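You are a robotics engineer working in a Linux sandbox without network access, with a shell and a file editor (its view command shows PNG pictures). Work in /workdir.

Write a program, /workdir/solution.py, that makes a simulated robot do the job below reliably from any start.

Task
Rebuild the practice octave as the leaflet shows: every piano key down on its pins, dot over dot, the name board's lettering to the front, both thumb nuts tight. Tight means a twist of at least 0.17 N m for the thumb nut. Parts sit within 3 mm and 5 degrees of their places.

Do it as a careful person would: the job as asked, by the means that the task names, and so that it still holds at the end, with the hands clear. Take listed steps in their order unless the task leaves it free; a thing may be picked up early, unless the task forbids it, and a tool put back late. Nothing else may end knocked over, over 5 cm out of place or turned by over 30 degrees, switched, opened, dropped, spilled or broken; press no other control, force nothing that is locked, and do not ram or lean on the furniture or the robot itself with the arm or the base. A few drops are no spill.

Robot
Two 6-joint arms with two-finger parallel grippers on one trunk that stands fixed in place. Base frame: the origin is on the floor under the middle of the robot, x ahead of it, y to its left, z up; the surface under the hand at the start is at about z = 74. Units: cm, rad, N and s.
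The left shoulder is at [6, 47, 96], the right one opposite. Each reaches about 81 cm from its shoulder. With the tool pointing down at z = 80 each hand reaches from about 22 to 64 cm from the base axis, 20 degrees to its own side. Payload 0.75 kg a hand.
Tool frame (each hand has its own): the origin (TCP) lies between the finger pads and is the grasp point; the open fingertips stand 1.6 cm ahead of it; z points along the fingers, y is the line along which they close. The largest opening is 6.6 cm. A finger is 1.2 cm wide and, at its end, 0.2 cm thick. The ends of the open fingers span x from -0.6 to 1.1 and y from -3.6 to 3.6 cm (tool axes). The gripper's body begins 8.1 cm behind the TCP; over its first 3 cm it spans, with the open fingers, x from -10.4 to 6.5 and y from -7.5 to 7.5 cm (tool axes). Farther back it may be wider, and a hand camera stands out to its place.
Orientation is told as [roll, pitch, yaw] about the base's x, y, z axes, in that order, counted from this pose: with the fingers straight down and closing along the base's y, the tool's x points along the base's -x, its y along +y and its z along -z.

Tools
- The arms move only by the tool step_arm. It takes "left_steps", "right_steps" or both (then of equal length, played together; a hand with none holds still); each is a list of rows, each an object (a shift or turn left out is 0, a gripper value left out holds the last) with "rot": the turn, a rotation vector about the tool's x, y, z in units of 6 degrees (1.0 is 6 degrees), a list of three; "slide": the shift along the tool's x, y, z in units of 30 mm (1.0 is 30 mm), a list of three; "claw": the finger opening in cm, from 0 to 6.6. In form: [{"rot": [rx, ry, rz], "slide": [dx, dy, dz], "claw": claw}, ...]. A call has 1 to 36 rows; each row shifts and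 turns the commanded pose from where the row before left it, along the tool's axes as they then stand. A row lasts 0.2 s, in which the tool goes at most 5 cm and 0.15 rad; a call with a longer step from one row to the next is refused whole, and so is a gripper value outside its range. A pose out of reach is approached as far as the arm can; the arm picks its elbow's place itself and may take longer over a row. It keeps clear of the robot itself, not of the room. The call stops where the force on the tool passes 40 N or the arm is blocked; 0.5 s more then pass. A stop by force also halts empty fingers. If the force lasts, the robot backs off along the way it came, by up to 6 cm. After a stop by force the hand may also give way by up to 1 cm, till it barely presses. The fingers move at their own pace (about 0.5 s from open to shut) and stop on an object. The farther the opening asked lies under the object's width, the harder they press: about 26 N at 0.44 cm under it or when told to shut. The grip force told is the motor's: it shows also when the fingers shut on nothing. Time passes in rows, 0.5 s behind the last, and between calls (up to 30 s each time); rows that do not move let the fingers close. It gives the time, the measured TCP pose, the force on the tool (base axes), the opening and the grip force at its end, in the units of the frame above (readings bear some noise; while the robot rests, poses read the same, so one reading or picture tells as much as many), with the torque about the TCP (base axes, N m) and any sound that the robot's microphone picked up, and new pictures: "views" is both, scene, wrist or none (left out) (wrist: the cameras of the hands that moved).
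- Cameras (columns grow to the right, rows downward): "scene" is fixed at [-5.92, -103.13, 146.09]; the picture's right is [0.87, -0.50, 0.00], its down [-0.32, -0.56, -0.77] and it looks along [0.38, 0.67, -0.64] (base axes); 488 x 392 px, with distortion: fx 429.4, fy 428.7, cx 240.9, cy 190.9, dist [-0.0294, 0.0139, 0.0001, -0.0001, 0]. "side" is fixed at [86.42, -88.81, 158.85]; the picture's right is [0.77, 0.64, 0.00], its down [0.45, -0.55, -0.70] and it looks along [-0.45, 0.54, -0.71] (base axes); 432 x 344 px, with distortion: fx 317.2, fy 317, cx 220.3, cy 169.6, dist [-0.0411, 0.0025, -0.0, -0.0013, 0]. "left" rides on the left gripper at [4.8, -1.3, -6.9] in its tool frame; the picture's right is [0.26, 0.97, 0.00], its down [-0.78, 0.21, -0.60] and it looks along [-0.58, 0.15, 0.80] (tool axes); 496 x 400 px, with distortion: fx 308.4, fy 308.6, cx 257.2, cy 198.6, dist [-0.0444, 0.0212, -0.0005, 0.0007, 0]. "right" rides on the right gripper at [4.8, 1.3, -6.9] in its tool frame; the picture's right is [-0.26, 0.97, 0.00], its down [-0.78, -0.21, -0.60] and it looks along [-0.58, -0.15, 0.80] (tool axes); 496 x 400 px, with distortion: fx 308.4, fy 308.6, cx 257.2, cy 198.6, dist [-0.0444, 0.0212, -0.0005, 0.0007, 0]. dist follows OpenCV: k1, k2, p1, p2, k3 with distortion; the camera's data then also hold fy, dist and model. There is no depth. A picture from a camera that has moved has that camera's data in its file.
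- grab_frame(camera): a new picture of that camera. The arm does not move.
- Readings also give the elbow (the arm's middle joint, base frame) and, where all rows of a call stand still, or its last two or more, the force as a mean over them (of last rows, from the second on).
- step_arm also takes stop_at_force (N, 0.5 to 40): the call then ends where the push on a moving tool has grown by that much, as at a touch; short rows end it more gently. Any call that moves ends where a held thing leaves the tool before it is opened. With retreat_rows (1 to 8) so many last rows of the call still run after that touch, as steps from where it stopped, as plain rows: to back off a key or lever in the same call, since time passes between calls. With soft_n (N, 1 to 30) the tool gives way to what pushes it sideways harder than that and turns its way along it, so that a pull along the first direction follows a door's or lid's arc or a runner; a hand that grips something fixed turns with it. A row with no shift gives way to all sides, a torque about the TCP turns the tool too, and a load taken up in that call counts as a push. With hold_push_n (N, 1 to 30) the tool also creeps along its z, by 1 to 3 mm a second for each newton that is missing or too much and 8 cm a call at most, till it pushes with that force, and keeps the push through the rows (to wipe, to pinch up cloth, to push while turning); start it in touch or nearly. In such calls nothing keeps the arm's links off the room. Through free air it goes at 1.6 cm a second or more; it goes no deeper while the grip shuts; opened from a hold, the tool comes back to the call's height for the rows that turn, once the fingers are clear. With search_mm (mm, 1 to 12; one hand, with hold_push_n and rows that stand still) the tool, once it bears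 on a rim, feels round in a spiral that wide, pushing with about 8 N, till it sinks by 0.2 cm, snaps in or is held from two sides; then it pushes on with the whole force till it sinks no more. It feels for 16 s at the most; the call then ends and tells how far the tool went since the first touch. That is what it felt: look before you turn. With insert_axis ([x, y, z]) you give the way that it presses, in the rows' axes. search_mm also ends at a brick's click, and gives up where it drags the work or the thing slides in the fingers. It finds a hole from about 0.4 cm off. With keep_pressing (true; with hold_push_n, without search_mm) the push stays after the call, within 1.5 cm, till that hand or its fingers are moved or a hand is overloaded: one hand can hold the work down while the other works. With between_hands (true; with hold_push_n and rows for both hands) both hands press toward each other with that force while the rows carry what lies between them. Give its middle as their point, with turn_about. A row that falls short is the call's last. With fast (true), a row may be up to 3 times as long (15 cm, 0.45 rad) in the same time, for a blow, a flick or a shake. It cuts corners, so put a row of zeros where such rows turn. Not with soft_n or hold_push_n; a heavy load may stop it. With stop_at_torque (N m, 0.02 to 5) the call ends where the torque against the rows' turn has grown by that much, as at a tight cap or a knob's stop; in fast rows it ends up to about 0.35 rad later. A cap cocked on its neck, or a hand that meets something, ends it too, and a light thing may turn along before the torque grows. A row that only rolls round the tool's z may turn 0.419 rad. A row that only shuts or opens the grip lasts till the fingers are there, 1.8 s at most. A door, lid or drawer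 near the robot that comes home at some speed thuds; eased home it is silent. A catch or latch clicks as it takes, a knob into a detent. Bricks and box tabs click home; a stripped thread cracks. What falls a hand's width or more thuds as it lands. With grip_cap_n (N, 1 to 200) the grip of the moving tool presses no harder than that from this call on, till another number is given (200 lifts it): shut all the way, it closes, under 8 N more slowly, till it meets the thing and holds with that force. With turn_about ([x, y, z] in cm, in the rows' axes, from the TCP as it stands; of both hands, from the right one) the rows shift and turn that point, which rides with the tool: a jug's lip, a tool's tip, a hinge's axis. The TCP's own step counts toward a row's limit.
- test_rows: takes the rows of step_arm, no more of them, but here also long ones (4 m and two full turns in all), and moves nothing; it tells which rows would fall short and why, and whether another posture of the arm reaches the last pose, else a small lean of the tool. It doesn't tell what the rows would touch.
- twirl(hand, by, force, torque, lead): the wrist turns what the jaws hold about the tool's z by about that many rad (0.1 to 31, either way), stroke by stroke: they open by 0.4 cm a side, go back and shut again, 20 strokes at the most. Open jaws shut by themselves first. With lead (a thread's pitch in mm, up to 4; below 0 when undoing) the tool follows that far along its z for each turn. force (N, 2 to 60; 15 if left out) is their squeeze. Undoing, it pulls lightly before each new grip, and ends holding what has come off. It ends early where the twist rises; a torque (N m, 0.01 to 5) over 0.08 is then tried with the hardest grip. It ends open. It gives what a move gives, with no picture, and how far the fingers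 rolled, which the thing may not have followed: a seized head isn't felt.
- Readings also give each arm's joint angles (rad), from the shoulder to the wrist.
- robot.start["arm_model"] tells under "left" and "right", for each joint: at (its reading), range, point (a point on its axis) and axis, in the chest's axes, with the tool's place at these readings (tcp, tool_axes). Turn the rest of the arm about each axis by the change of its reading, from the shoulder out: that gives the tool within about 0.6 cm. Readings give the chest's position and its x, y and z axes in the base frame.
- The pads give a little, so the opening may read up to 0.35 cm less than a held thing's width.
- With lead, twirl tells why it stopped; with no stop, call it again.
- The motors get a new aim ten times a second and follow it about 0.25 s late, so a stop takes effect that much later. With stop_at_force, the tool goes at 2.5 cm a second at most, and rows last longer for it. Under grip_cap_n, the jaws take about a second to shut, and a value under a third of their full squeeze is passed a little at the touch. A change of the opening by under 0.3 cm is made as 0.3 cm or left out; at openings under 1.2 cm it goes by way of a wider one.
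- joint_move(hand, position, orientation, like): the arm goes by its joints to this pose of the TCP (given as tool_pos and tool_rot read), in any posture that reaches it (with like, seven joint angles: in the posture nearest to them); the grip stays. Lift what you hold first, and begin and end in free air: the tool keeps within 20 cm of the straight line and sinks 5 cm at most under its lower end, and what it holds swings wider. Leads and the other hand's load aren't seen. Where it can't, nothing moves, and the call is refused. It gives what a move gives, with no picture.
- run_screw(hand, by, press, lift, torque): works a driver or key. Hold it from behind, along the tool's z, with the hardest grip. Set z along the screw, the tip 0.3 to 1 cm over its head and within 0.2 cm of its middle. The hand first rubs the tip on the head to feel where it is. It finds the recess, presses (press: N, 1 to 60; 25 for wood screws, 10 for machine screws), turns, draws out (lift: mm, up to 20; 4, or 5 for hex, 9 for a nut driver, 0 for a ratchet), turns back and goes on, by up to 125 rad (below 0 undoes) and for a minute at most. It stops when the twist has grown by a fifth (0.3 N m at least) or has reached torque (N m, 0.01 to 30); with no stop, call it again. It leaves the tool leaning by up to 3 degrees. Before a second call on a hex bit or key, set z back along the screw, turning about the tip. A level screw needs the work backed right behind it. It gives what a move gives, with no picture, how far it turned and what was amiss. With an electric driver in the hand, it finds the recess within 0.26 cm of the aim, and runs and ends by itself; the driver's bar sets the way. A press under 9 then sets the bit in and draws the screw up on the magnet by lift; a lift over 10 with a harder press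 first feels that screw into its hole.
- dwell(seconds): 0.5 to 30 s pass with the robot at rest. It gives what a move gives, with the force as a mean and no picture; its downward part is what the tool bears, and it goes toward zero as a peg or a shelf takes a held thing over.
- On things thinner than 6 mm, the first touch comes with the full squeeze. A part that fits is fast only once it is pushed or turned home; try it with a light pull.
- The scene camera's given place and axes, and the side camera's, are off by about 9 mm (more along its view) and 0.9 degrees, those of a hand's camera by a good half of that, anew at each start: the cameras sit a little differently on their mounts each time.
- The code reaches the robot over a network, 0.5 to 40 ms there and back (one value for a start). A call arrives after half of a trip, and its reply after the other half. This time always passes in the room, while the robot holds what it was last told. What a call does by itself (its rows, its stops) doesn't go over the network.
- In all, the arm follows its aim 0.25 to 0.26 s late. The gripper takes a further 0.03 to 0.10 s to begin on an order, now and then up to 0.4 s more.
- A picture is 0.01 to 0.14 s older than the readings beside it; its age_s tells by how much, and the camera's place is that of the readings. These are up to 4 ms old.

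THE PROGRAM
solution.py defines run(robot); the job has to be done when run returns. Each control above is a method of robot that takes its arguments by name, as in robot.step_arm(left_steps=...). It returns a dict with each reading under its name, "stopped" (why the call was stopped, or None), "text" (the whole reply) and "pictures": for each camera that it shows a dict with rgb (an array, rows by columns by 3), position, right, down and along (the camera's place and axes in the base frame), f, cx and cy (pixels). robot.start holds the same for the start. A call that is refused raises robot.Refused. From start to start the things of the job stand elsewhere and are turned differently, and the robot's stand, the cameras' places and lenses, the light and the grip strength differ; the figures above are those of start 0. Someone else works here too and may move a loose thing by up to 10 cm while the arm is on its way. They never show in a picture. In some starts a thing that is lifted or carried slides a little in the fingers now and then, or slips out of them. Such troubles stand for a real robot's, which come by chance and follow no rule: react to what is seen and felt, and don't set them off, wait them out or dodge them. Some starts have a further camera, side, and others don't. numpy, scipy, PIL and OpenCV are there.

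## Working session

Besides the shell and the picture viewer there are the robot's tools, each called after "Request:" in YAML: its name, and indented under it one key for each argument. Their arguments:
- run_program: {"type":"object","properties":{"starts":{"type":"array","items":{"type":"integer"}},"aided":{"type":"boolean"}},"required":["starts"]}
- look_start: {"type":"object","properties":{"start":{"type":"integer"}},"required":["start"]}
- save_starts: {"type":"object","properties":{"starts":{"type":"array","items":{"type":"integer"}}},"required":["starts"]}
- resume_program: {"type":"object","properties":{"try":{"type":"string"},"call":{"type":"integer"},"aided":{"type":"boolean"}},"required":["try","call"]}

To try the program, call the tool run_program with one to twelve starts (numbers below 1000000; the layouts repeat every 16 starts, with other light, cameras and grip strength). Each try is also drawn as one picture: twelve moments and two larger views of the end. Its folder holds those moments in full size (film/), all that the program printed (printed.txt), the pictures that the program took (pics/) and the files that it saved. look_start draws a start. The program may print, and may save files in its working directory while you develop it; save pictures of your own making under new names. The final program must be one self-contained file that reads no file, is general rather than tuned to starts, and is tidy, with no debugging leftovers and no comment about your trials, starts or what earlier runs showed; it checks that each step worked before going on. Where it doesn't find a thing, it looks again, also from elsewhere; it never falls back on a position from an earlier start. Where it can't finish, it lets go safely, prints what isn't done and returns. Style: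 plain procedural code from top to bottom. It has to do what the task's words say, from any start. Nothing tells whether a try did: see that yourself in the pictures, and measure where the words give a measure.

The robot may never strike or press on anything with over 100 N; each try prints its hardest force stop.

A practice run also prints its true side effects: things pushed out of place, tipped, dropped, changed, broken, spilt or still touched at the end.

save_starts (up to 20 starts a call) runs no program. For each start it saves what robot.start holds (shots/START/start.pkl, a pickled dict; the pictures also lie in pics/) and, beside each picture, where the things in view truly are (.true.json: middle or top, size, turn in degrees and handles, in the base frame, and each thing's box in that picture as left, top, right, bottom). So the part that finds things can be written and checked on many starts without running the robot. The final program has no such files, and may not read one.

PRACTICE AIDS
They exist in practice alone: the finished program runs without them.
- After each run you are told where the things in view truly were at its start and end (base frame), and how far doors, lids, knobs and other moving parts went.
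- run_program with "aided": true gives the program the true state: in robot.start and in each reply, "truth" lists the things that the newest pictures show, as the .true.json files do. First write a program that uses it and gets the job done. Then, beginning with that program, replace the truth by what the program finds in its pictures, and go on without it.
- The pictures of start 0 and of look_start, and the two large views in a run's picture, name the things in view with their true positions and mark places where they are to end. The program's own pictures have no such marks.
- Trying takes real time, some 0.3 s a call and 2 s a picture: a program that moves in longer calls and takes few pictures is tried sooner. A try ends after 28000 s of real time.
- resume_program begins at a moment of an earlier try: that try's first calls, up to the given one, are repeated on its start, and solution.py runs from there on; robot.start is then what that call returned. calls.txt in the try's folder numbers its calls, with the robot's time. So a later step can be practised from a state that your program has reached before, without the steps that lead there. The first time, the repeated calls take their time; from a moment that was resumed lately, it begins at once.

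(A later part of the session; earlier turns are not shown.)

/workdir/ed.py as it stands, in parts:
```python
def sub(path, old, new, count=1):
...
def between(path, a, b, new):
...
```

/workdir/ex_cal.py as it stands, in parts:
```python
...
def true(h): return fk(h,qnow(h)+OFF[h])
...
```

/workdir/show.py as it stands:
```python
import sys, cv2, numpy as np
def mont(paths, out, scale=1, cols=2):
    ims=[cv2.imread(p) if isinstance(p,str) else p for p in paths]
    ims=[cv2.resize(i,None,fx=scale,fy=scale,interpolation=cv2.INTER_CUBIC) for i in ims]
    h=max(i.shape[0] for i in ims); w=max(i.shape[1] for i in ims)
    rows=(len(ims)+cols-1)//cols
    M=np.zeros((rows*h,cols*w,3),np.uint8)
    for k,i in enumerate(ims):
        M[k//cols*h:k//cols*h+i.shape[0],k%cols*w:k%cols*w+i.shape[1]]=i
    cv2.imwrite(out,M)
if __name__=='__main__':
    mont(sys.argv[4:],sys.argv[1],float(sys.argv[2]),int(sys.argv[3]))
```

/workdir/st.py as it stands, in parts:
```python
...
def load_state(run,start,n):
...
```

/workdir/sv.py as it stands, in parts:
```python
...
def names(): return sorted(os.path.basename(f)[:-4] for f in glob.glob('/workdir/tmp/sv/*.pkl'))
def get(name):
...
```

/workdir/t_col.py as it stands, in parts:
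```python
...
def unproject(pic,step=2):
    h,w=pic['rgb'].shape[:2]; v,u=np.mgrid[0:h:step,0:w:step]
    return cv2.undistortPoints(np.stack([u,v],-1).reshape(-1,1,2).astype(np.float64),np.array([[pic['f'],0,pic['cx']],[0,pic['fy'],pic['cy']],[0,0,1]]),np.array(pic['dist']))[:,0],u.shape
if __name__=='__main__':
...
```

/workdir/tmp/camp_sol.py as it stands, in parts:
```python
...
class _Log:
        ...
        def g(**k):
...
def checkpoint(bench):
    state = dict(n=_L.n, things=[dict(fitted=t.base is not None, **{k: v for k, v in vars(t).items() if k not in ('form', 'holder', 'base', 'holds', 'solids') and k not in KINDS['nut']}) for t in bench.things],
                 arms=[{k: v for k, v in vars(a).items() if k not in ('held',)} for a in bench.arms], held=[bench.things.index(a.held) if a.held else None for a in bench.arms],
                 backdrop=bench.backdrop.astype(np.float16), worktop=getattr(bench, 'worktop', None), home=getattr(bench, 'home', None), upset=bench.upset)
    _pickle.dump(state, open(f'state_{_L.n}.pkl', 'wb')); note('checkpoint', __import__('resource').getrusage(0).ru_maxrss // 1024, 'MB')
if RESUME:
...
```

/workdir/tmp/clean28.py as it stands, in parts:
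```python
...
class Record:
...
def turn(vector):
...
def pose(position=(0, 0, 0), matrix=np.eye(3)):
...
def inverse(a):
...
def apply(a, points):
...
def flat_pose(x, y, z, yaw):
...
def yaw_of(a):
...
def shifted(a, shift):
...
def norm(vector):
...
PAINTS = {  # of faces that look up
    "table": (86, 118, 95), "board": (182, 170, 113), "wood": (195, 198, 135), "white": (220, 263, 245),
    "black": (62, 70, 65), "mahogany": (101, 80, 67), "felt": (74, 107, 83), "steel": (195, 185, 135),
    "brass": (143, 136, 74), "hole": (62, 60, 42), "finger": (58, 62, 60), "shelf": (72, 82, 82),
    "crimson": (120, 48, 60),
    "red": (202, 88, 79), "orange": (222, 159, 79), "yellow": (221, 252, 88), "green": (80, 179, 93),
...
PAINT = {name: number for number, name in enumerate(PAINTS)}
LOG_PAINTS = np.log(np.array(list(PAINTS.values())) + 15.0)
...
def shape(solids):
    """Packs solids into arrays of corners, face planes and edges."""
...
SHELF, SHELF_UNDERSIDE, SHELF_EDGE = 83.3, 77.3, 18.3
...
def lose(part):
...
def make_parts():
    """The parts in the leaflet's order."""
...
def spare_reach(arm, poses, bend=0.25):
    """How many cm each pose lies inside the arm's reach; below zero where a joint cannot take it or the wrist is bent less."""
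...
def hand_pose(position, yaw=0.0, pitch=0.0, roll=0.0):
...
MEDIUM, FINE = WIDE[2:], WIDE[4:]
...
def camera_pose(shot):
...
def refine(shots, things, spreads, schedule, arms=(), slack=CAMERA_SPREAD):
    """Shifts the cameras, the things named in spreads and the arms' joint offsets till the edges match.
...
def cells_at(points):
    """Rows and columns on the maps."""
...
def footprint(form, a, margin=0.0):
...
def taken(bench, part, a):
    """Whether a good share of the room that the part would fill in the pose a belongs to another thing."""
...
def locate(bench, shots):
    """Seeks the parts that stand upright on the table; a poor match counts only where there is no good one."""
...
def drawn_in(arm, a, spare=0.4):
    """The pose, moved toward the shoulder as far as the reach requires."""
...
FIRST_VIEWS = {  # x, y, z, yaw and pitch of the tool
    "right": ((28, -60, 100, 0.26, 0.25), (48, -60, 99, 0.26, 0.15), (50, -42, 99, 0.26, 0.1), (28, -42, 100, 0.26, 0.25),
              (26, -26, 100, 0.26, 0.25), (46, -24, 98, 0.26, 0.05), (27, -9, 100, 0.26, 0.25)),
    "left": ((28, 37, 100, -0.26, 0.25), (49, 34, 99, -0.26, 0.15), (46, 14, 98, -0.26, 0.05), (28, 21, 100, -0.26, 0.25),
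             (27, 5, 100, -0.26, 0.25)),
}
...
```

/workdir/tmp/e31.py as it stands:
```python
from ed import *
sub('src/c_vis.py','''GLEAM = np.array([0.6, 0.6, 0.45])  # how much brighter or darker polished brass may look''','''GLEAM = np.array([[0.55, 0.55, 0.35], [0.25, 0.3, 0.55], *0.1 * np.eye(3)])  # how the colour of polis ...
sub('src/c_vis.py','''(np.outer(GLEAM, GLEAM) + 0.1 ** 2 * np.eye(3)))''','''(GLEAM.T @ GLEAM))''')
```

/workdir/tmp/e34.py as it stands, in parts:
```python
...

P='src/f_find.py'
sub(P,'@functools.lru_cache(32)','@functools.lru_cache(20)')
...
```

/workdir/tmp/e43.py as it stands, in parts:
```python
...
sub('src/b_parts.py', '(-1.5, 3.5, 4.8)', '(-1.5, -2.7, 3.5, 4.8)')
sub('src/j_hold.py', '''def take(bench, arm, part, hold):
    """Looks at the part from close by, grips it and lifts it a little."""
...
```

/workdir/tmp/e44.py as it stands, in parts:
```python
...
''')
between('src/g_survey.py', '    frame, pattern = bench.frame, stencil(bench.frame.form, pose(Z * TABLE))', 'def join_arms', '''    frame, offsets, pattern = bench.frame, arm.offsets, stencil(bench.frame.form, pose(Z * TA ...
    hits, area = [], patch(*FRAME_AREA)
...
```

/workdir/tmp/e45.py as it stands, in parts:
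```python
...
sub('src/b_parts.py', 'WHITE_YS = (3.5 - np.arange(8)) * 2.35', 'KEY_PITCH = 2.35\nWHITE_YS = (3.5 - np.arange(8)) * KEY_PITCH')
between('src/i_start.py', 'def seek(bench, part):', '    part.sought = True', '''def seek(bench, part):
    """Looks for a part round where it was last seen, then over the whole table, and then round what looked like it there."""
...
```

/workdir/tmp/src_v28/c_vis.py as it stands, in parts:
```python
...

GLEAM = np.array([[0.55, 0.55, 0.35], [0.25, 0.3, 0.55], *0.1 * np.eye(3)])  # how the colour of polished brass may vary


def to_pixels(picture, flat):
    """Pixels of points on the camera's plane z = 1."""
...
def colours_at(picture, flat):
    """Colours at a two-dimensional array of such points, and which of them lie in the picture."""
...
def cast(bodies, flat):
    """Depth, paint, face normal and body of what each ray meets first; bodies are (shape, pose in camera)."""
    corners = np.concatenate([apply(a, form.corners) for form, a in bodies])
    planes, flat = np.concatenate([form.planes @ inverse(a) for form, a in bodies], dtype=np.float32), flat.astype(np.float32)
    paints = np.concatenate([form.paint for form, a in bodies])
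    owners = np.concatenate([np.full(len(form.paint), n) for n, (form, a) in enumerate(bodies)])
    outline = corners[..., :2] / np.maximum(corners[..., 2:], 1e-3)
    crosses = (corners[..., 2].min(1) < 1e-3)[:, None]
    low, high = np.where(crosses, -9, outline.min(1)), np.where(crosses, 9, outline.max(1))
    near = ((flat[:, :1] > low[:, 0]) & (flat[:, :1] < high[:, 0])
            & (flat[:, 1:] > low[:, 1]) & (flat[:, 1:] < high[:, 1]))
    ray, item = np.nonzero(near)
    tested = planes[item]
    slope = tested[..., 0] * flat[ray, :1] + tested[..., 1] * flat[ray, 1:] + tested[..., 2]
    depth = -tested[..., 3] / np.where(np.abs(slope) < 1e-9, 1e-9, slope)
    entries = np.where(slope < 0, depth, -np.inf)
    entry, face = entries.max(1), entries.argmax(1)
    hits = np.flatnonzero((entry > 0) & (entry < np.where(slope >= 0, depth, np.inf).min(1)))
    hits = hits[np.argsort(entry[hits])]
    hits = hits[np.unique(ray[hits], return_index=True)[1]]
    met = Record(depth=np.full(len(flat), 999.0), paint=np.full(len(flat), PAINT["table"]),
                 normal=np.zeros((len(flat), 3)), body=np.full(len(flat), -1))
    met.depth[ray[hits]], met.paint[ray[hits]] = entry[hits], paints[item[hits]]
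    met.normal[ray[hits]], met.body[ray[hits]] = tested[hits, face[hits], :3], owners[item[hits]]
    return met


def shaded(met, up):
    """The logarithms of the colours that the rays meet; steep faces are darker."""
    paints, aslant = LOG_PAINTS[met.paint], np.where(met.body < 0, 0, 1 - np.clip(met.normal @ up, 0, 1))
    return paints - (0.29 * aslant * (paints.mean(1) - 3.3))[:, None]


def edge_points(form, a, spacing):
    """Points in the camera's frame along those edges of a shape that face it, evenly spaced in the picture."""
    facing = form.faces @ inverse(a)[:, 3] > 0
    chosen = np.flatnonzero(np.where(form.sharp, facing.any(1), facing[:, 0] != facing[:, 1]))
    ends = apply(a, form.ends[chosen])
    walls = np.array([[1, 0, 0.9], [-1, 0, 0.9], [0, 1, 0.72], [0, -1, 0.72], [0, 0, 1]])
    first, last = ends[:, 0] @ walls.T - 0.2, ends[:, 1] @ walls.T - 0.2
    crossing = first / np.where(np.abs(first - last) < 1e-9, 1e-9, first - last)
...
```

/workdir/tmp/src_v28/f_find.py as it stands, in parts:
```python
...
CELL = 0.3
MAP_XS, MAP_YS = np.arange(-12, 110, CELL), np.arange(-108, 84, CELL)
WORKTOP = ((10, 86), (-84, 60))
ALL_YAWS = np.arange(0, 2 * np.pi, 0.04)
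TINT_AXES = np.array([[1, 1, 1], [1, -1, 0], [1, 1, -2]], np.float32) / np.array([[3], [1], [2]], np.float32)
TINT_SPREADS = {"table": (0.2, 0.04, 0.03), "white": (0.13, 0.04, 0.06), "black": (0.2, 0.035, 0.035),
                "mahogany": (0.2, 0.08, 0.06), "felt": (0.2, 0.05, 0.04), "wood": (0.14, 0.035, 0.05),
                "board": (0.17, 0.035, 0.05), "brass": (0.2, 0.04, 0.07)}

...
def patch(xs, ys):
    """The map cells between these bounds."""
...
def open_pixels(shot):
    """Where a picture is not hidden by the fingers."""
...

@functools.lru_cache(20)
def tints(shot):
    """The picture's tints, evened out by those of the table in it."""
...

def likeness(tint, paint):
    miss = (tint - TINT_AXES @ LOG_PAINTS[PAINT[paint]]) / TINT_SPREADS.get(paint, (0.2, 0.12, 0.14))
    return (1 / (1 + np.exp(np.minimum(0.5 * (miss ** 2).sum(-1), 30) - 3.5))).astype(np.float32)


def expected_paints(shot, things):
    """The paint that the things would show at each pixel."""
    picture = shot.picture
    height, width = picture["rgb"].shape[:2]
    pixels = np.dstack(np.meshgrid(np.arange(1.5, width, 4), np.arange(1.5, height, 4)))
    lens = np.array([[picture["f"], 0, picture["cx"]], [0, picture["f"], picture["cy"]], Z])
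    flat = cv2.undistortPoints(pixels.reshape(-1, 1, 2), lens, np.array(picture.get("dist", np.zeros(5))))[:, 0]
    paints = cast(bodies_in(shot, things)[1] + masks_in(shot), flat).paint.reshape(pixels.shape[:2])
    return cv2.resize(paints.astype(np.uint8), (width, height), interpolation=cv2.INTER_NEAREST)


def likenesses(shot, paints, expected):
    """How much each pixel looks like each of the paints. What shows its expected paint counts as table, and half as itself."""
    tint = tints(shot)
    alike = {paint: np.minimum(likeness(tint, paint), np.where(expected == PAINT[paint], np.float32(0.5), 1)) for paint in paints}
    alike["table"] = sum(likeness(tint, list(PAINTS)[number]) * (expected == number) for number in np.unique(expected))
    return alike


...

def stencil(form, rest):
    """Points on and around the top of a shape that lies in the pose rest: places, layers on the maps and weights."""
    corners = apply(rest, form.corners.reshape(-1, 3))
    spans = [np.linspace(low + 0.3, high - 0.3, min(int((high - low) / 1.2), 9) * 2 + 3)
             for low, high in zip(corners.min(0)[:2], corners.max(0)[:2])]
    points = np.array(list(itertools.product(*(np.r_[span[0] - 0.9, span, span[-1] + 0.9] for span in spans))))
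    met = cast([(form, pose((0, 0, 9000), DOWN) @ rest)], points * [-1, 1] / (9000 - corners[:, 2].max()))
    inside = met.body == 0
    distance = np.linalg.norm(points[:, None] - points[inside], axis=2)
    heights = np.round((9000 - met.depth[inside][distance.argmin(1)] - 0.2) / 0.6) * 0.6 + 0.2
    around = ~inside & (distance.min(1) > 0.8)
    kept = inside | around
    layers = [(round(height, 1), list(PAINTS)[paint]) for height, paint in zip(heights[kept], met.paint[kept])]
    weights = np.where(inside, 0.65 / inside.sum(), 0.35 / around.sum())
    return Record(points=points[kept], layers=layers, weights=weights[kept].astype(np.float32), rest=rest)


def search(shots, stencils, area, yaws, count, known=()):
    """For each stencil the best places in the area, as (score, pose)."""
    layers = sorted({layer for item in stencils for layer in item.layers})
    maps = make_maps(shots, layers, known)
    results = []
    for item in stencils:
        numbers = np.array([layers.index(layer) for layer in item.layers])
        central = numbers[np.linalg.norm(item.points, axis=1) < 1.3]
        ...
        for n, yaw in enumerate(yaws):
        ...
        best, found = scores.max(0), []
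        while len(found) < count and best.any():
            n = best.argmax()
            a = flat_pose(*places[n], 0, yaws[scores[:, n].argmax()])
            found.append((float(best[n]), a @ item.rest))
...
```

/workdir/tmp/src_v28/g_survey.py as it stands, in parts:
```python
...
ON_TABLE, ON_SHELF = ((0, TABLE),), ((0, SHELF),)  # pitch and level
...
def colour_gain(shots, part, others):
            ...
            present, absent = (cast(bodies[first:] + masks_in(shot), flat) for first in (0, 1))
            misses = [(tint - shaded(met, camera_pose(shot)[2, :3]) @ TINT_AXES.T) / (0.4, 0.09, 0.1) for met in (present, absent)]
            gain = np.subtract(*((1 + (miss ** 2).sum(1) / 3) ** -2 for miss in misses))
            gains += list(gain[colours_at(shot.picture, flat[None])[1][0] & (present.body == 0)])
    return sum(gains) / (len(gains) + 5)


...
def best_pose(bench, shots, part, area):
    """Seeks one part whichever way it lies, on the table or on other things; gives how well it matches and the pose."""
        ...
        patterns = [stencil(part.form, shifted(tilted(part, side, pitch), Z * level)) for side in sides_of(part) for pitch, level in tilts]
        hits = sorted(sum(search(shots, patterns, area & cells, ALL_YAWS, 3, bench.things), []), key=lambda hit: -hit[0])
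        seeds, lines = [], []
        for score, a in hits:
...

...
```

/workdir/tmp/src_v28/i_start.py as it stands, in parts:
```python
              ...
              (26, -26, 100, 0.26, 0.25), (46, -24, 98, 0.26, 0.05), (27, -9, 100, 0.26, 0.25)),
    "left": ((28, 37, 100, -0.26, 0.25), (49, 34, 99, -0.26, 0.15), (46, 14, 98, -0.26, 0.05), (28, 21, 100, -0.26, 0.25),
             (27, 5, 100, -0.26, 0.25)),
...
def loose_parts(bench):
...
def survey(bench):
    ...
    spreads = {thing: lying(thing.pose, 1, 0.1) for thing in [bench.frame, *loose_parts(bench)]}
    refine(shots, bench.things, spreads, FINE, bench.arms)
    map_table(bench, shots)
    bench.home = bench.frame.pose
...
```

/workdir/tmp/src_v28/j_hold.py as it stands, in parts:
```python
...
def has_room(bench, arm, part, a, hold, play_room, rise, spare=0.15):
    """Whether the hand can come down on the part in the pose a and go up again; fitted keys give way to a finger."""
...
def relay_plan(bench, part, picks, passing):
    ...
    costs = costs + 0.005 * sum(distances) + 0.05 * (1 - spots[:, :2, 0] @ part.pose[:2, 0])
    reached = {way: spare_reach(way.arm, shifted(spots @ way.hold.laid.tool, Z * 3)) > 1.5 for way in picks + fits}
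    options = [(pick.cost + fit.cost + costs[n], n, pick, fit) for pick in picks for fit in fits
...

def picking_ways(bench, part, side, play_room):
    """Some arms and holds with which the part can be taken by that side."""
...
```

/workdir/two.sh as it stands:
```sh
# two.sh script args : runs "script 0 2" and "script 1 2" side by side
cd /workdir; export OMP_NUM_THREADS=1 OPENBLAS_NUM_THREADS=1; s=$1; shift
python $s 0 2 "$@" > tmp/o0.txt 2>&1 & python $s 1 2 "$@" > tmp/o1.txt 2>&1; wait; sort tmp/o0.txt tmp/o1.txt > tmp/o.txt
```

```bash
cd /workdir && cat ed.py && cat > tmp/e46.py <<'E'
from ed import *
between('src/c_vis.py','    near = ((flat[:, :1] > low[:, 0])','def shaded(met, up):','''    met = Record(depth=np.full(len(flat), 999.0), paint=np.full(len(flat), PAINT["table"]),
                 normal=np.zeros((len(flat), 3)), body=np.full(len(flat), -1))
    for first in range(0, len(flat), BUNDLE):
        x, y = flat[first:first + BUNDLE].T[..., None]
        ray, item = np.nonzero((x > low[:, 0]) & (x < high[:, 0]) & (y > low[:, 1]) & (y < high[:, 1]))
        tested = planes[item]
        slope = tested[..., 0] * x[ray] + tested[..., 1] * y[ray] + tested[..., 2]
        depth = -tested[..., 3] / np.where(np.abs(slope) < 1e-9, 1e-9, slope)
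        entries = np.where(slope < 0, depth, -np.inf)
        entry, face = entries.max(1), entries.argmax(1)
        hits = np.flatnonzero((entry > 0) & (entry < np.where(slope >= 0, depth, np.inf).min(1)))
        hits = hits[np.argsort(entry[hits])]
        hits = hits[np.unique(ray[hits], return_index=True)[1]]
        ray = first + ray[hits]
        met.depth[ray], met.paint[ray] = entry[hits], paints[item[hits]]
        met.normal[ray], met.body[ray] = tested[hits, face[hits], :3], owners[item[hits]]
    return met


''')
sub('src/c_vis.py','may vary\n','may vary\nBUNDLE = 800  # rays that are cast together\n')
sub('src/f_find.py','"brass": (0.2, 0.04, 0.07)}','"brass": (0.3, 0.055, 0.1)}\nGLARE = 247  # a colour channel above this may truly be brighter')
between('src/f_find.py','def likeness(tint, paint):','def expected_paints','''def tint_miss(tint, colours, logs):
    """How far the tints of pixels with these colours lie from paints, allowing for glare."""
    miss = tint - logs.astype(np.float32) @ TINT_AXES.T
    glaring = (colours > GLARE).any(-1)
    channels = miss[glaring] @ np.linalg.inv(TINT_AXES).T
    miss[glaring] = np.where(colours[glaring] > GLARE, channels.max(1, keepdims=True), channels) @ TINT_AXES.T
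    return miss


def likeness(shot, paint, pixels):
    miss = tint_miss(tints(shot)[pixels], shot.picture["rgb"][pixels], LOG_PAINTS[PAINT[paint]])
    return 1 / (1 + np.exp(np.minimum(miss ** 2 @ (0.5 / np.float32(TINT_SPREADS.get(paint, (0.2, 0.12, 0.14))) ** 2), 30) - 3.5))


''')
between('src/f_find.py','def likenesses(shot','def stencil(form','''def likenesses(shot, paints, expected, stray):
    """How much each pixel looks like each of the paints.

    What shows its expected paint counts as table, and half as itself. What does not counts as any paint by the share stray.
    """
    alike = {"table": np.zeros(expected.shape, np.float32)}
    for number in np.unique(expected):
        alike["table"][expected == number] = likeness(shot, list(PAINTS)[number], expected == number)
    for paint in paints - {"table"}:
        alike[paint] = np.maximum(likeness(shot, paint, ...), stray * (1 - alike["table"]))
        np.minimum(alike[paint], 0.5, out=alike[paint], where=expected == PAINT[paint])
    return alike


def make_maps(shots, layers, known=(), stray=0.0):
    """For each (height, paint): how much each cell at that height looks like the paint.

    A cell counts as table if any shot shows the table through it; of what the shelf hides, nothing is known.
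    """
    maps = np.zeros((len(layers), len(MAP_XS), len(MAP_YS)), np.float32)
    weights = {height: np.zeros(maps.shape[1:], np.float32) for height, paint in layers}
    unseen = {height: np.ones(maps.shape[1:], bool) for height in weights}
    for shot in shots:
        expected, clear, camera = expected_paints(shot, known), open_pixels(shot), camera_pose(shot)
        alike, past_shelf = likenesses(shot, {paint for height, paint in layers}, expected, stray), clear * (expected != PAINT["shelf"])
        near = tuple(slice(*np.searchsorted(axis, (middle - 45, middle + 45))) for axis, middle in zip((MAP_XS, MAP_YS), camera[:2, 3]))
        xs, ys = np.meshgrid(MAP_XS[near[0]], MAP_YS[near[1]], indexing="ij")
        for level in weights:
            points = np.float32(apply(inverse(camera), np.dstack([xs, ys, np.full(xs.shape, level)])))
            pixels = to_pixels(shot.picture, points[..., :2] / np.maximum(points[..., 2:], 0.1))
            seen, shown = (cv2.remap(mask, *pixels, cv2.INTER_NEAREST) for mask in (clear, past_shelf if level < SHELF else clear))
            steep = shown * ((camera[2, 3] - level) / np.linalg.norm(points, axis=2)) ** 4
            weights[level][near] += steep
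            unseen[level][near] &= seen == 0
            for layer, (height, paint) in zip(maps, layers):
                if height == level:
                    value = cv2.remap(alike[paint], *pixels, cv2.INTER_LINEAR)
                    layer[near] = np.maximum(layer[near], value * seen) if paint == "table" else layer[near] + value * steep
    for layer, (height, paint) in zip(maps, layers):
        layer[:] = layer + 0.4 * unseen[height] if paint == "table" else (layer + 0.004) / (weights[height] + 0.01)
    return maps


''')
between('src/f_find.py','def search(shots','        while len(found) < count','''def search(shots, stencils, area, yaws, count, known=(), stray=0.0):
    """For each stencil the best places in the area, as (score, pose)."""
    layers = sorted({layer for item in stencils for layer in item.layers})
    maps = make_maps(shots, layers, known, stray)
    results = []
    for item in stencils:
        numbers = np.array([layers.index(layer) for layer in item.layers])
        central = {n for n in numbers[np.linalg.norm(item.points, axis=1) < 1.3] if layers[n][1] != "table"}
        seeds = np.flatnonzero(area & np.any([maps[n] > 0.41 for n in central], axis=0))
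        best, best_yaw = np.zeros((2, len(seeds)))
        for yaw in yaws:
            rows, columns = np.round(item.points @ turn(Z * yaw)[:2, :2].T / CELL).astype(int).T
            jumps = numbers * area.size + rows * len(MAP_YS) + columns
            scores = sum(weight * maps.ravel()[seeds + jump] for jump, weight in zip(jumps, item.weights))
            best, best_yaw = np.maximum(scores, best), np.where(scores > best, yaw, best_yaw)
        places, found = np.c_[MAP_XS[seeds // len(MAP_YS)], MAP_YS[seeds % len(MAP_YS)]], []
''')
sub('src/f_find.py','a = flat_pose(*places[n], 0, yaws[scores[:, n].argmax()])','a = flat_pose(*places[n], 0, best_yaw[n])')
sub('src/g_survey.py','''            misses = [(tint - shaded(met, camera_pose(shot)[2, :3]) @ TINT_AXES.T) / (0.4, 0.09, 0.1) for met in (present, absent)]
''','''            colours, inside = (item[0] for item in colours_at(shot.picture, flat[None]))
            misses = [tint_miss(tint, colours, shaded(met, camera_pose(shot)[2, :3])) / (0.4, 0.09, 0.1) for met in (present, absent)]
''')
sub('src/g_survey.py','gain[colours_at(shot.picture, flat[None])[1][0] & (present.body == 0)]','gain[inside & (present.body == 0)]')
between('src/j_hold.py','    reached = {way: spare_reach','def picking_ways','''    by_pick, by_fit = (np.float32([np.where(spare_reach(way.arm, shifted(spots @ way.hold.laid.tool, Z * 3)) > 1.5, way.cost, np.inf)
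                                   for way in ways]).reshape(-1, len(spots)) for ways in (picks, fits))
    totals, tested = by_pick[:, None] + by_fit + np.float32(costs), {}
    options = np.flatnonzero(np.isfinite(totals))
    for option in options[np.argsort(totals.flat[options])]:
        i, j, n = np.unravel_index(option, totals.shape)
        for way in (picks[i], fits[j]):
            if (way, n) not in tested:
                tested[way, n] = has_room(bench, way.arm, part, spots[n], way.hold.laid, 1.2, 3)
        if tested[picks[i], n] and tested[fits[j], n]:
            return Record(arm=picks[i].arm, hold=picks[i].hold, cost=totals[i, j, n] + 1.0, place=None, relay=spots[n])
    return None


''')
E
python - < tmp/e46.py; grep -n "likeness(" src/*.py *.py | grep -v "^solution\|^tmp" | cut -c1-140; bash two.sh t_loc2.py 29_114 29_108 28_101 22_79 20_44 27_92 24_80 29_119; cat tmp/o.txt
```

```text
def sub(path, old, new, count=1):
    s=open(path).read(); assert old in s, (path, old); open(path,'w').write(s.replace(old,new,count))
def between(path, a, b, new):
    s=open(path).read(); i=s.index(a); j=s.index(b,i) if b else len(s); open(path,'w').write(s[:i]+new+s[j:])
src/f_find.py:70:def likeness(shot, paint, pixels):
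src/f_find.py:93:        alike["table"][expected == number] = likeness(shot, list(PAINTS)[number], expected == number)
src/f_find.py:95:        alike[paint] = np.maximum(likeness(shot, paint, ...), stray * (1 - alike["table"]))
20_44 L 12 ['orange key:None', 'name board:10.0'] 25
22_79 L 15 [] 18
24_80 L 0 ['green key:None', 'purple key:None', 'name board:10.1'] 23
27_92 L 12 ['green key:None', 'name board:10.0'] 28
28_101 L 5 ['cheek block:None'] 46
29_108 L 12 ['green key:None', 'teal key:None', 'name board:10.0'] 30
29_114 L 2 ['pink key:None', 'name board:10.1'] 37
29_119 L 7 [] 13
```

```bash
cd /workdir && cat > t_loc3.py <<'E'
from sv import *
import dev
for name in sys.argv[3:][int(sys.argv[1])::int(sys.argv[2])]:
    bench,shots=get(name); true=[p.pose for p in bench.parts]; log=[]
    for p in bench.parts: p.pose=None
    _s=dev.settle; _d=dev.dot_name; _se=dev.search; H=[]
    def s2(bench,shots,part,a):
        r=_s(bench,shots,part,a); log.append([part.kind,a,part.pose,r]); return r
    def d2(*a):
        r=_d(*a); log[-1].append(r); return r
    def se(*a,**k):
        r=_se(*a,**k); H.append(r); return r
    dev.settle,dev.dot_name,dev.search=s2,d2,se
    locate(bench,shots); dev.settle,dev.dot_name,dev.search=_s,_d,_se
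    print(name,'00 settles',len(log))
    for p,t in zip(bench.parts,true):
        if p.pose is None:
            if p.kind=='cheek': t=min([a for q,a in zip(bench.parts,true) if q.kind=='cheek'],key=lambda a:-min(norm((a-q.pose)[:2,3]) for q in bench.parts if q.kind=='cheek' and q.pose is not None))
            rel=lambda a:(lambda g:f'({g[0,3]:.1f} {g[1,3]:.1f} {yaw_of(g):.2f})')(inverse(t)@a)
            print(name,p.name,t[:2,3].round(),'hits',[(k,round(s,2),rel(a)) for k,f in enumerate(H[0]) for s,a in f if norm((inverse(t)@a)[:2,3]/[8,1.5])<1][:5])
            print(name,p.name,'tries',[(l[0],rel(l[1]),rel(l[2]),round(l[3],2),l[4:]) for l in log if norm((inverse(t)@l[1])[:2,3]/[8,1.5])<1][:4])
E
bash two.sh t_loc3.py 29_114 29_108 28_101 20_44 27_92 24_80; cat tmp/o.txt | sed "s/np.float64//g; s/'//g" | cut -c1-330
```

```text
20_44 00 settles 41
20_44 orange key [31. 27.] hits [(0, 0.79, (0.4 0.6 0.01)), (1, 0.64, (0.2 -0.1 0.01))]
20_44 orange key tries [(white, (0.4 0.6 0.01), (0.2 0.6 0.01), (0.38), [None]), (wide, (0.2 -0.1 0.01), (0.2 -0.2 -0.02), (0.23), [red key]), (white, (0.4 0.6 0.01), (0.2 0.6 0.01), (0.38), [None]), (wide, (0.2 -0.1 0.01), (0.2 -0.2 -0.02), (0.23), [red key])]
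24_80 00 settles 39
24_80 green key [33. -7.] hits [(0, 0.74, (0.2 0.8 0.02)), (1, 0.65, (0.2 0.2 0.02)), (2, 0.66, (2.3 0.4 0.02))]
24_80 green key tries [(white, (0.2 0.8 0.02), (0.1 0.5 0.05), (0.2), [None]), (wide, (0.2 0.2 0.02), (0.1 0.6 0.06), (0.15), [None]), (white, (0.2 0.8 0.02), (0.1 0.5 0.05), (0.2), [None]), (wide, (0.2 0.2 0.02), (0.1 0.6 0.06), (0.15), [None])]
24_80 purple key [29.  1.] hits [(0, 0.68, (0.3 0.1 0.01)), (1, 0.56, (0.3 -0.8 0.02)), (2, 0.63, (2.7 -0.5 0.02))]
24_80 purple key tries [(white, (0.3 0.1 0.01), (0.0 0.0 -0.00), (0.63), [None]), (wide, (0.3 -0.8 0.02), (0.0 -1.0 -0.00), (0.25), [None]), (white, (0.3 0.1 0.01), (0.0 0.0 -0.00), (0.63), [None]), (wide, (0.3 -0.8 0.02), (0.0 -1.0 -0.00), (0.25), [None])]
27_92 00 settles 44
27_92 green key [34. 12.] hits [(0, 0.78, (0.2 0.7 0.06)), (1, 0.71, (0.2 0.4 0.02))]
27_92 green key tries [(white, (0.2 0.7 0.06), (0.0 1.1 0.00), (0.29), [None]), (wide, (0.2 0.4 0.02), (-0.1 1.0 0.00), (0.28), [None]), (white, (0.2 0.7 0.06), (0.0 1.1 0.00), (0.29), [None]), (wide, (0.2 0.4 0.02), (-0.1 1.0 0.00), (0.28), [None])]
28_101 00 settles 49
28_101 cheek block [63. -6.] hits [(3, 0.54, (4.5 -0.2 -2.38)), (3, 0.53, (-4.0 -0.2 -1.66)), (4, 0.53, (-2.7 -0.9 0.14)), (4, 0.49, (-5.2 0.2 -0.02))]
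28_101 cheek block tries [(cheek, (4.5 -0.2 -2.38), (1.4 -3.0 0.72), (0.09), []), (cheek, (-4.0 -0.2 -1.66), (-4.5 -3.4 1.50), (0.08), []), (cheek, (4.5 -0.2 -2.38), (1.4 -3.0 0.72), (0.09), []), (cheek, (-4.0 -0.2 -1.66), (-4.5 -3.4 1.50), (0.08), [])]
29_108 00 settles 44
29_108 green key [34. 12.] hits [(0, 0.75, (0.2 1.0 0.02)), (1, 0.68, (0.3 0.4 0.02))]
29_108 green key tries [(white, (0.2 1.0 0.02), (-0.0 1.1 -0.00), (0.29), [None]), (wide, (0.3 0.4 0.02), (-0.0 1.0 -0.00), (0.29), [None]), (white, (0.2 1.0 0.02), (-0.0 1.1 -0.00), (0.29), [None]), (wide, (0.3 0.4 0.02), (-0.0 1.0 -0.00), (0.29), [None])]
29_108 teal key [31. 39.] hits [(0, 0.76, (0.0 0.7 -0.02)), (1, 0.65, (-0.0 0.1 0.02))]
29_108 teal key tries [(white, (0.0 0.7 -0.02), (0.0 0.7 0.00), (0.34), [None]), (wide, (-0.0 0.1 0.02), (-0.0 0.2 -0.02), (0.13), [None]), (white, (0.0 0.7 -0.02), (0.0 0.7 0.00), (0.34), [None]), (wide, (-0.0 0.1 0.02), (-0.0 0.2 -0.02), (0.13), [None])]
29_114 00 settles 51
29_114 pink key [ 36. -42.] hits [(0, 0.79, (0.1 0.0 0.01)), (1, 0.85, (0.1 -0.3 0.02))]
29_114 pink key tries [(wide, (0.1 -0.3 0.02), (-0.0 -0.3 0.00), (0.52), [None]), (white, (0.1 0.0 0.01), (-0.0 -0.3 0.00), (0.35), [None]), (wide, (0.1 -0.3 0.02), (-0.0 -0.3 -0.00), (0.52), [None]), (white, (0.1 0.0 0.01), (-0.0 -0.4 0.00), (0.34), [None])]
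```

```bash
cd /workdir && cat > tmp/v4.py <<'E'
from sv import *
bench,shots=get('29_108')
def cover(views,aside=0):
    tot=np.zeros((len(MAP_XS),len(MAP_YS))); xs,ys=np.meshgrid(MAP_XS,MAP_YS,indexing='ij')
    for arm in bench.arms:
        s=[q for q in shots if q.arm is arm][0]; clear=open_pixels(s)
        for x,y,z,yaw,pitch in views[arm.side]:
            cam=drawn_in(arm,hand_pose((x,y+aside,z),yaw-aside/20,pitch))@arm.mount
            p=apply(inverse(cam),np.dstack([xs,ys,np.full(xs.shape,75.5)])); px=to_pixels(s.picture,p[...,:2]/np.maximum(p[...,2:],.1))
            tot+=cv2.remap(clear,*px,cv2.INTER_NEAREST)*(np.linalg.norm(p,axis=2)<50)
    return tot
def draw(tot):
    im=np.array([(0,0,200),(0,180,255),(120,220,120),(60,160,60)],np.uint8)[tot.clip(0,3).astype(int)]; im[bench.worktop==0]//=3
    for x in range(0,100,20): im[cells_at(np.array([x,0.]))[0],:]=0
    for y in range(-80,80,20): im[:,cells_at(np.array([0.,y]))[1]]=0
    return im[::-1,::-1][40:,40:-40]
NEW={"right":FIRST_VIEWS["right"],"left":((28,46,100,-.26,.25),(50,44,99,-.26,.15),(49,30,99,-.26,.15),(46,14,98,-.26,.05),(28,32,100,-.26,.25),(28,19,100,-.26,.25),(27,5,100,-.26,.25))}
cv2.imwrite('tmp/a.png',np.hstack([draw(cover(FIRST_VIEWS)),draw(cover(NEW))]))
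E
python - < tmp/v4.py
```

```text
(no output)
```

View /workdir/tmp/a.png

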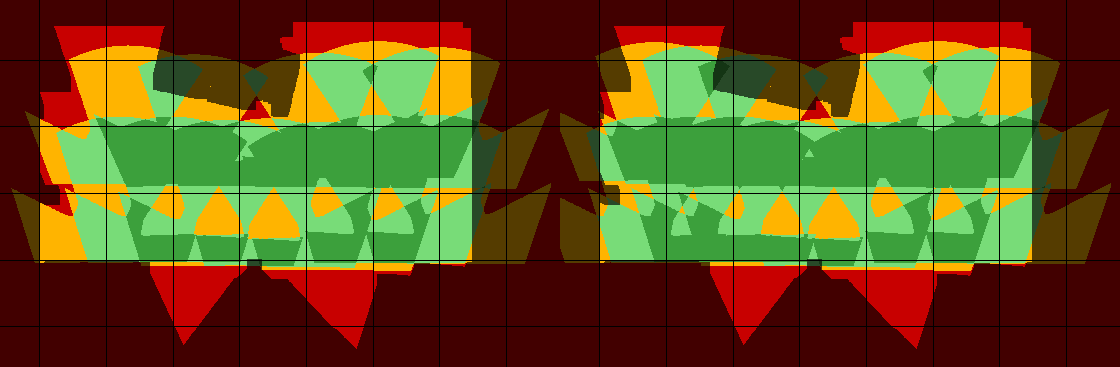

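```bash
cd /workdir && cat > tmp/e47.py <<'E'
from ed import *
between('src/i_start.py','    "left": ((28, 37','}\n','''    "left": ((28, 46, 100, -0.26, 0.25), (50, 44, 99, -0.26, 0.15), (49, 30, 99, -0.26, 0.15), (28, 32, 100, -0.26, 0.25),
             (28, 19, 100, -0.26, 0.25), (47, 17, 98, -0.26, 0.05), (45, 4, 98, -0.45, 0.05), (27, 5, 100, -0.26, 0.25)),
''')
sub('src/f_find.py','@functools.lru_cache(20)','@functools.lru_cache(8)')
sub('src/g_survey.py','''        hits = sorted(sum(search(shots, patterns, area & cells, ALL_YAWS, 3, bench.things), []), key=lambda hit: -hit[0])
''','''        results = search(shots, patterns, area & cells, ALL_YAWS, 3, bench.things, 0.55 * (tilts is ON_TABLE))
        hits = sorted(sum(results, []), key=lambda hit: -hit[0])
''')
E
python - < tmp/e47.py; sed -i 's/draw(cover(NEW))/draw(cover(FIRST_VIEWS,5))/' tmp/v4.py; python - < tmp/v4.py
cat > t_wide.py <<'E'
# wide best_pose on cached surveys: python t_wide.py K N name:part ...
from sv import *
jobs=sys.argv[3:] or [f'{n}:{(5*i)%20}' for i,n in enumerate(names())]
for job in jobs[int(sys.argv[1])::int(sys.argv[2])]:
    name,k=job.split(':'); bench,shots=get(name); p=bench.parts[int(k)]; true=p.pose; p.pose=None
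    shots=[s for s in shots if s.n not in (17,19,21,34,36,38)]; t=time.process_time()
    score,a=best_pose(bench,shots,p,patch(*WORKTOP)); d=norm((a-true)[:3,3]) if a is not None else 99
    print(name,p.name,'ok' if d<1.5 and score>.15 else 'BAD',round(score,2),round(d,1),true[:2,3].round(),__import__('resource').getrusage(0).ru_maxrss//1024,'MB',round(time.process_time()-t),flush=True)
E
bash two.sh t_wide.py 29_114:18 29_114:19 28_101:13 28_101:14 29_108:12 29_108:8 29_114:7 29_114:17 29_114:15 29_114:16; cat tmp/o.txt
```

```text
28_101 cheek block ok 0.64 0.1 [63. -6.] 176 MB 12
28_101 cheek block ok 0.67 0.0 [ 64. -21.] 177 MB 13
29_108 black key ok 0.54 0.1 [ 35. -43.] 190 MB 15
29_108 black key ok 0.69 0.1 [38. 33.] 183 MB 16
29_114 front strip ok 0.7 0.3 [68. 26.] 190 MB 4
29_114 name board ok 0.72 0.3 [56. 14.] 184 MB 9
29_114 pink key ok 0.46 0.4 [ 36. -42.] 190 MB 15
29_114 rail ok 0.6 0.1 [ 41. -65.] 184 MB 5
29_114 thumb nut ok 0.64 0.1 [ 58. -40.] 172 MB 11
29_114 thumb nut ok 0.65 0.1 [ 59. -33.] 170 MB 9
```

View /workdir/tmp/a.png

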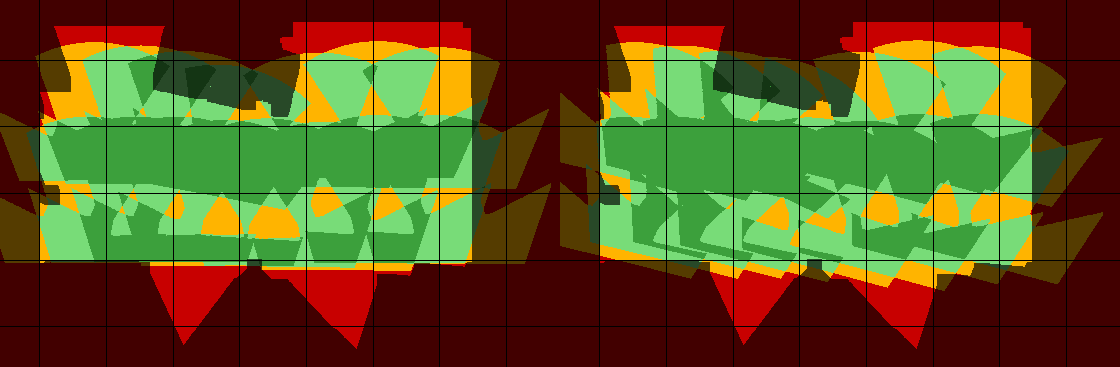

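```bash
cd /workdir && python - <<'E'
from dev import *
p=make_parts()[9]; rng=np.random.default_rng(0); print(cv2.__version__)
for sd in (0,1e-4,.01,.1,.5):
    bad=0;vals=set()
    for i in range(3000):
        a=flat_pose(35,-43,74,rng.normal(0,.1)); b=a@flat_pose(*rng.normal(0,sd,2)*[1,.5],0,rng.normal(0,sd/20))
        o=footprint(p.form,a); r=cv2.intersectConvexConvex(o,footprint(p.form,b))[0]/cv2.contourArea(o)
        if r<=0 or r>1.01: bad+=1; vals.add(round(r,2))
    print(sd,bad,vals)
E
grep -n "intersectConvexConvex" src/*.py | cut -c1-190; python - <<'E'
from st import *
b=load_state(29,108,38)
for p in b.parts[11:13]: print(p.pose[:3,3],yaw_of(p.pose))
E
```

```text
4.12.0
0 0 set()
0.0001 4 {0.0}
0.01 0 set()
0.1 0 set()
0.5 0 set()
src/g_survey.py:62:    return any(cv2.intersectConvexConvex(own, footprint(thing.form, thing.pose))[0] > 0.3 * cv2.contourArea(own)
src/g_survey.py:156:            and cv2.intersectConvexConvex(outline, footprint(thing.form, thing.pose))[0] > 0]
src/j_hold.py:449:    return [part for part in loose_parts(bench) if cv2.intersectConvexConvex(outline, footprint(part.form, part.pose))[0] > 0]
[ 34.931 -42.571  74.   ] -0.06151481574383471
[ 34.937 -42.545  74.   ] -0.06458832066429153
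```

```bash
cd /workdir && cat > tmp/e48.py <<'E'
from ed import *
sub('src/i_start.py','''    refine(shots, bench.things, spreads, FINE, bench.arms)
''','''    matches = refine(shots, bench.things, spreads, FINE, bench.arms)
    for part in sorted(loose_parts(bench), key=lambda part: matches[part].overall):
        if taken(bench, part, part.pose):
            lose(part)
''')
E
python - < tmp/e48.py; n=$(grep "not on its stud" runs/029_start116/notes.txt | sed 's/\[\([0-9]*\).*/\1/'); W=190 ./nt.sh 29 116 $((n-22)) $((n+32)) | grep -v checkpoint; echo;  W=190 ./nt.sh 29 108 888 925 | grep -v checkpoint
```

```text
[772] inspect 0.61 0.61 98.0 0.57 406.0 [-0.012 -0.013 0.015 0. 0. -0.] [0.107 -0.217 0.07 -0. -0.002 -0.001]
[772] hover [0.112 0.068 1.472 0.001 -0.002 -0.003] -2.3
[773] down [0.114 -0.017 0.966 -0.002 -0.004 -0.002] [-0.6, 0.1, 0.3]
[774] down [0.14 -0.049 0.928 -0.004 -0.006 0.] [4.7, -5.5, 1.0]
[775] inspect 0.54 0.52 98.0 0.57 397.0 [0.001 -0.014 0.006 0. 0.001 -0.] [0.083 -0.198 0.065 -0.001 -0.002 0.001]
[775] threaded [0.284 -0.073 0.953 -0.004 -0.005 -0.001] [5.0, -5.1, 0.6]
[777] inspect 0.53 0.5 94.0 0.56 411.0 [0.017 -0.008 -0.027 0. 0.001 0.] [0.075 -0.212 0.045 -0. -0.003 -0.]
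[779] inspect 0.56 0.54 98.0 0.59 393.0 [-0.004 -0.01 0.007 0. 0.001 -0.] [0.11 -0.193 0.062 -0. -0.003 -0.]
[779] hover [-0.156 0.091 1.617 0.001 0.002 -0.002] -1.8
[780] down [0.091 0.014 0.655 0.004 0.003 -0.003] [-4.9, 6.3, -2.1]
[781] down [0.052 0.022 0.576 0.003 0.003 -0.002] [-10.2, 9.2, -6.2]
[782] inspect 0.65 0.66 98.0 0.54 381.0 [-0.024 -0.018 0.042 0. -0. -0.] [0.082 -0.195 0.055 0. -0.001 -0.]
[782] threaded [-0.058 -0.038 0.661 0.004 0.003 -0.002] [-8.2, 8.8, -2.2]
[783] turned 2.28 [-0.682 -0.635 0.622] [-9.7, 6.8, -1.6] [-0.15, -0.19, -0.01]
[786] nut [0.003 0.001 0.405 -0. 0. -0.] 0.12 0.12 129.0 0.45 [0.146 -0.075 0.136 -0.001 -0.003 0.002]
[788] nut [-0.005 0.028 -0.278 -0.003 -0.002 -0.] 0.19 0.18 124.0 0.51 [0.061 -0.193 0.013 0.003 -0.002 0.]
[790] nut [-0.004 0.003 0.523 0. -0.002 0.] 0.19 0.19 128.0 0.44 [-0.076 -0.061 0.25 -0.002 0. 0.002]
[790] SETBACK the thumb nut is not on its stud
[801] sought thumb nut True 0.61 [46.847 16.568 75.245 0.943 -1.555 -1.553]
[801] == thumb nut left 2.55 0.2 0 False
[803] sight thumb nut left 0.6 0.6 83.0 [-0.057 -0.108 0. -0. 0. 0.007] [-0.147 -0.058 -0.006 0.001 -0.001 -0.002]
[806] sight thumb nut left 0.68 0.67 111.0 [0.025 -0.143 0. -0. 0. 0.004] [-0.268 -0.107 0.176 0.001 -0.004 -0.002]
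[808] gripped 2.23 [0.127 -0.027 -0.154 0.003 0.001 -0.002]
[810] inspect 0.66 0.66 95.0 0.37 88.0 [-0.028 -0.047 0.044 -0. -0. 0.] [-0.095 -0.016 -0.085 0.001 -0.001 -0.]
[812] inspect 0.75 0.74 82.0 0.19 20.0 [-0.015 -0.003 0.002 -0. -0. 0.] [0.054 0.014 0.049 -0. 0.001 0.]
[815] set down [0.094 0.006 0.3 0. -0.003 0.] 0.9

[888] checked 0.38 0.37 129.0 [-0.019 0.018 -0.198 -0.02 0.007 0.004] [0.035 -0.431] [23.755 -5.295 74.001 0. -0. 0.008] [-0.015 0.056 -0.009 0.005 0.002 0.002]
[888] == thumb nut right 3.09 -0.75 0 True
[890] sight thumb nut right 0.69 0.66 94.0 [0.039 -0.139 0. 0. 0. 0.004] [-0.071 -0.13 0.046 0.001 -0.001 0.]
[892] sight thumb nut right 0.68 0.6 112.0 [-0.038 0.012 0. -0. 0. 0.002] [-0.079 -0.136 0.023 0. -0.001 -0.001]
[894] gripped 0.0 [-0.033 -0.016 0.114 -0.003 0.003 0.002]
[895] SETBACK the grip missed the thumb nut
[906] sought thumb nut True 0.56 [69.57 -20.098 74.033 0.011 -0.015 -1.397]
[906] == thumb nut right 3.1 -0.75 0 True
[908] sight thumb nut right 0.7 0.71 103.0 [-0.069 -0.095 0. 0. -0. 0.] [-0.013 -0.118 0.038 0.001 -0. 0.]
[910] sight thumb nut right 0.65 0.63 106.0 [-0.027 -0.029 0. -0. 0. 0.001] [-0.016 -0.101 0.025 0.001 -0. 0.]
[912] gripped 2.21 [0.055 -0.048 0.078 0.002 -0.001 0.001]
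[914] inspect 0.59 0.43 83.0 0.0 0.0 [0.15 -0.146 0.031 0. 0. 0.] [0. 0. 0. 0. 0. 0.]
[916] inspect 0.58 0.46 85.0 0.0 0.0 [0.056 -0.079 -0.025 -0. 0. -0.] [0. 0. 0. 0. 0. 0.]
[919] set down [-0.05 0.036 0.267 0.001 0.002 -0.] -1.1
[921] == thumb nut left 0.0 0 0 False
[924] sight thumb nut left 0.6 0.53 97.0 [0.075 0.063 0. 0. 0. -0.001] [0.105 0.086 0.188 0.002 -0.002 -0.001]
```

```bash
cd /workdir && python - <<'E'
import glob,re,numpy as np
rows=[]
for f in sorted(glob.glob('runs/02[2-9]_start*/notes.txt')):
    L=open(f).read().split('\n'); th=None
    for i,l in enumerate(L):
        if '] threaded' in l: th=l
        if '] turned' in l and th:
            v=[float(x) for x in re.findall(r'-?\d+\.\d*',l[l.index('turned'):])][:4]; t=[float(x) for x in re.findall(r'-?\d+\.\d*',th[th.index('threaded'):])][:3]; th=None
            nxt=next(x for x in L[i+1:] if '] nut ' in x or 'SETBACK' in x); n=[float(x) for x in re.findall(r'-?\d+\.\d*',nxt[nxt.index(']'):])]
            rows.append((round(np.hypot(v[1],v[2]),2),f[5:-10],'th',round(np.hypot(*t[:2]),2),t[2],'turned z',v[3],'then',n[2] if len(n)>6 else None,n[6] if len(n)>6 else None))
rows.sort(reverse=True); print(len(rows),np.percentile([r[0] for r in rows],[10,50,90]),np.percentile([r[4] for r in rows],[10,50,90,100]),np.percentile([r[6] for r in rows],[10,50,90,100]))
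for r in rows[:8]: print(*r)
print([r[1] for r in rows if r[-1] is None or r[-1]<.24])
E
python lk.py 29 116 "[779,782,786]" .9 3; cp tmp/a.png tmp/b.png; python lk.py 29 108 "[890,892,910]" .9 3; python -c "
import cv2,numpy as np
cv2.imwrite('/workdir/tmp/a.png',np.vstack([cv2.imread('/workdir/tmp/b.png'),cv2.imread('/workdir/tmp/a.png')]))"
```

```text
74 [0.02  0.065 3.701] [0.553  0.5985 0.668  0.732 ] [0.483  0.558  0.6497 3.5   ]
13.15 022_start72 th 0.03 0.578 turned z -2.9 then 0.58 0.49
11.78 022_start73 th 0.05 0.569 turned z -9.6 then 0.627 0.63
8.66 022_start78 th 0.03 0.481 turned z -0.4 then 0.635 0.59
8.49 022_start74 th 0.06 0.546 turned z 0.6 then 0.632 0.6
7.57 022_start75 th 0.1 0.558 turned z -6.1 then 0.647 0.53
5.81 022_start78 th 0.06 0.593 turned z -0.1 then 0.57 0.46
4.55 022_start77 th 0.03 0.619 turned z 1.9 then 0.352 0.1
3.77 022_start72 th 0.05 0.608 turned z 1.2 then 0.553 0.52
['022_start77', '029_start116', '023_start74']
```

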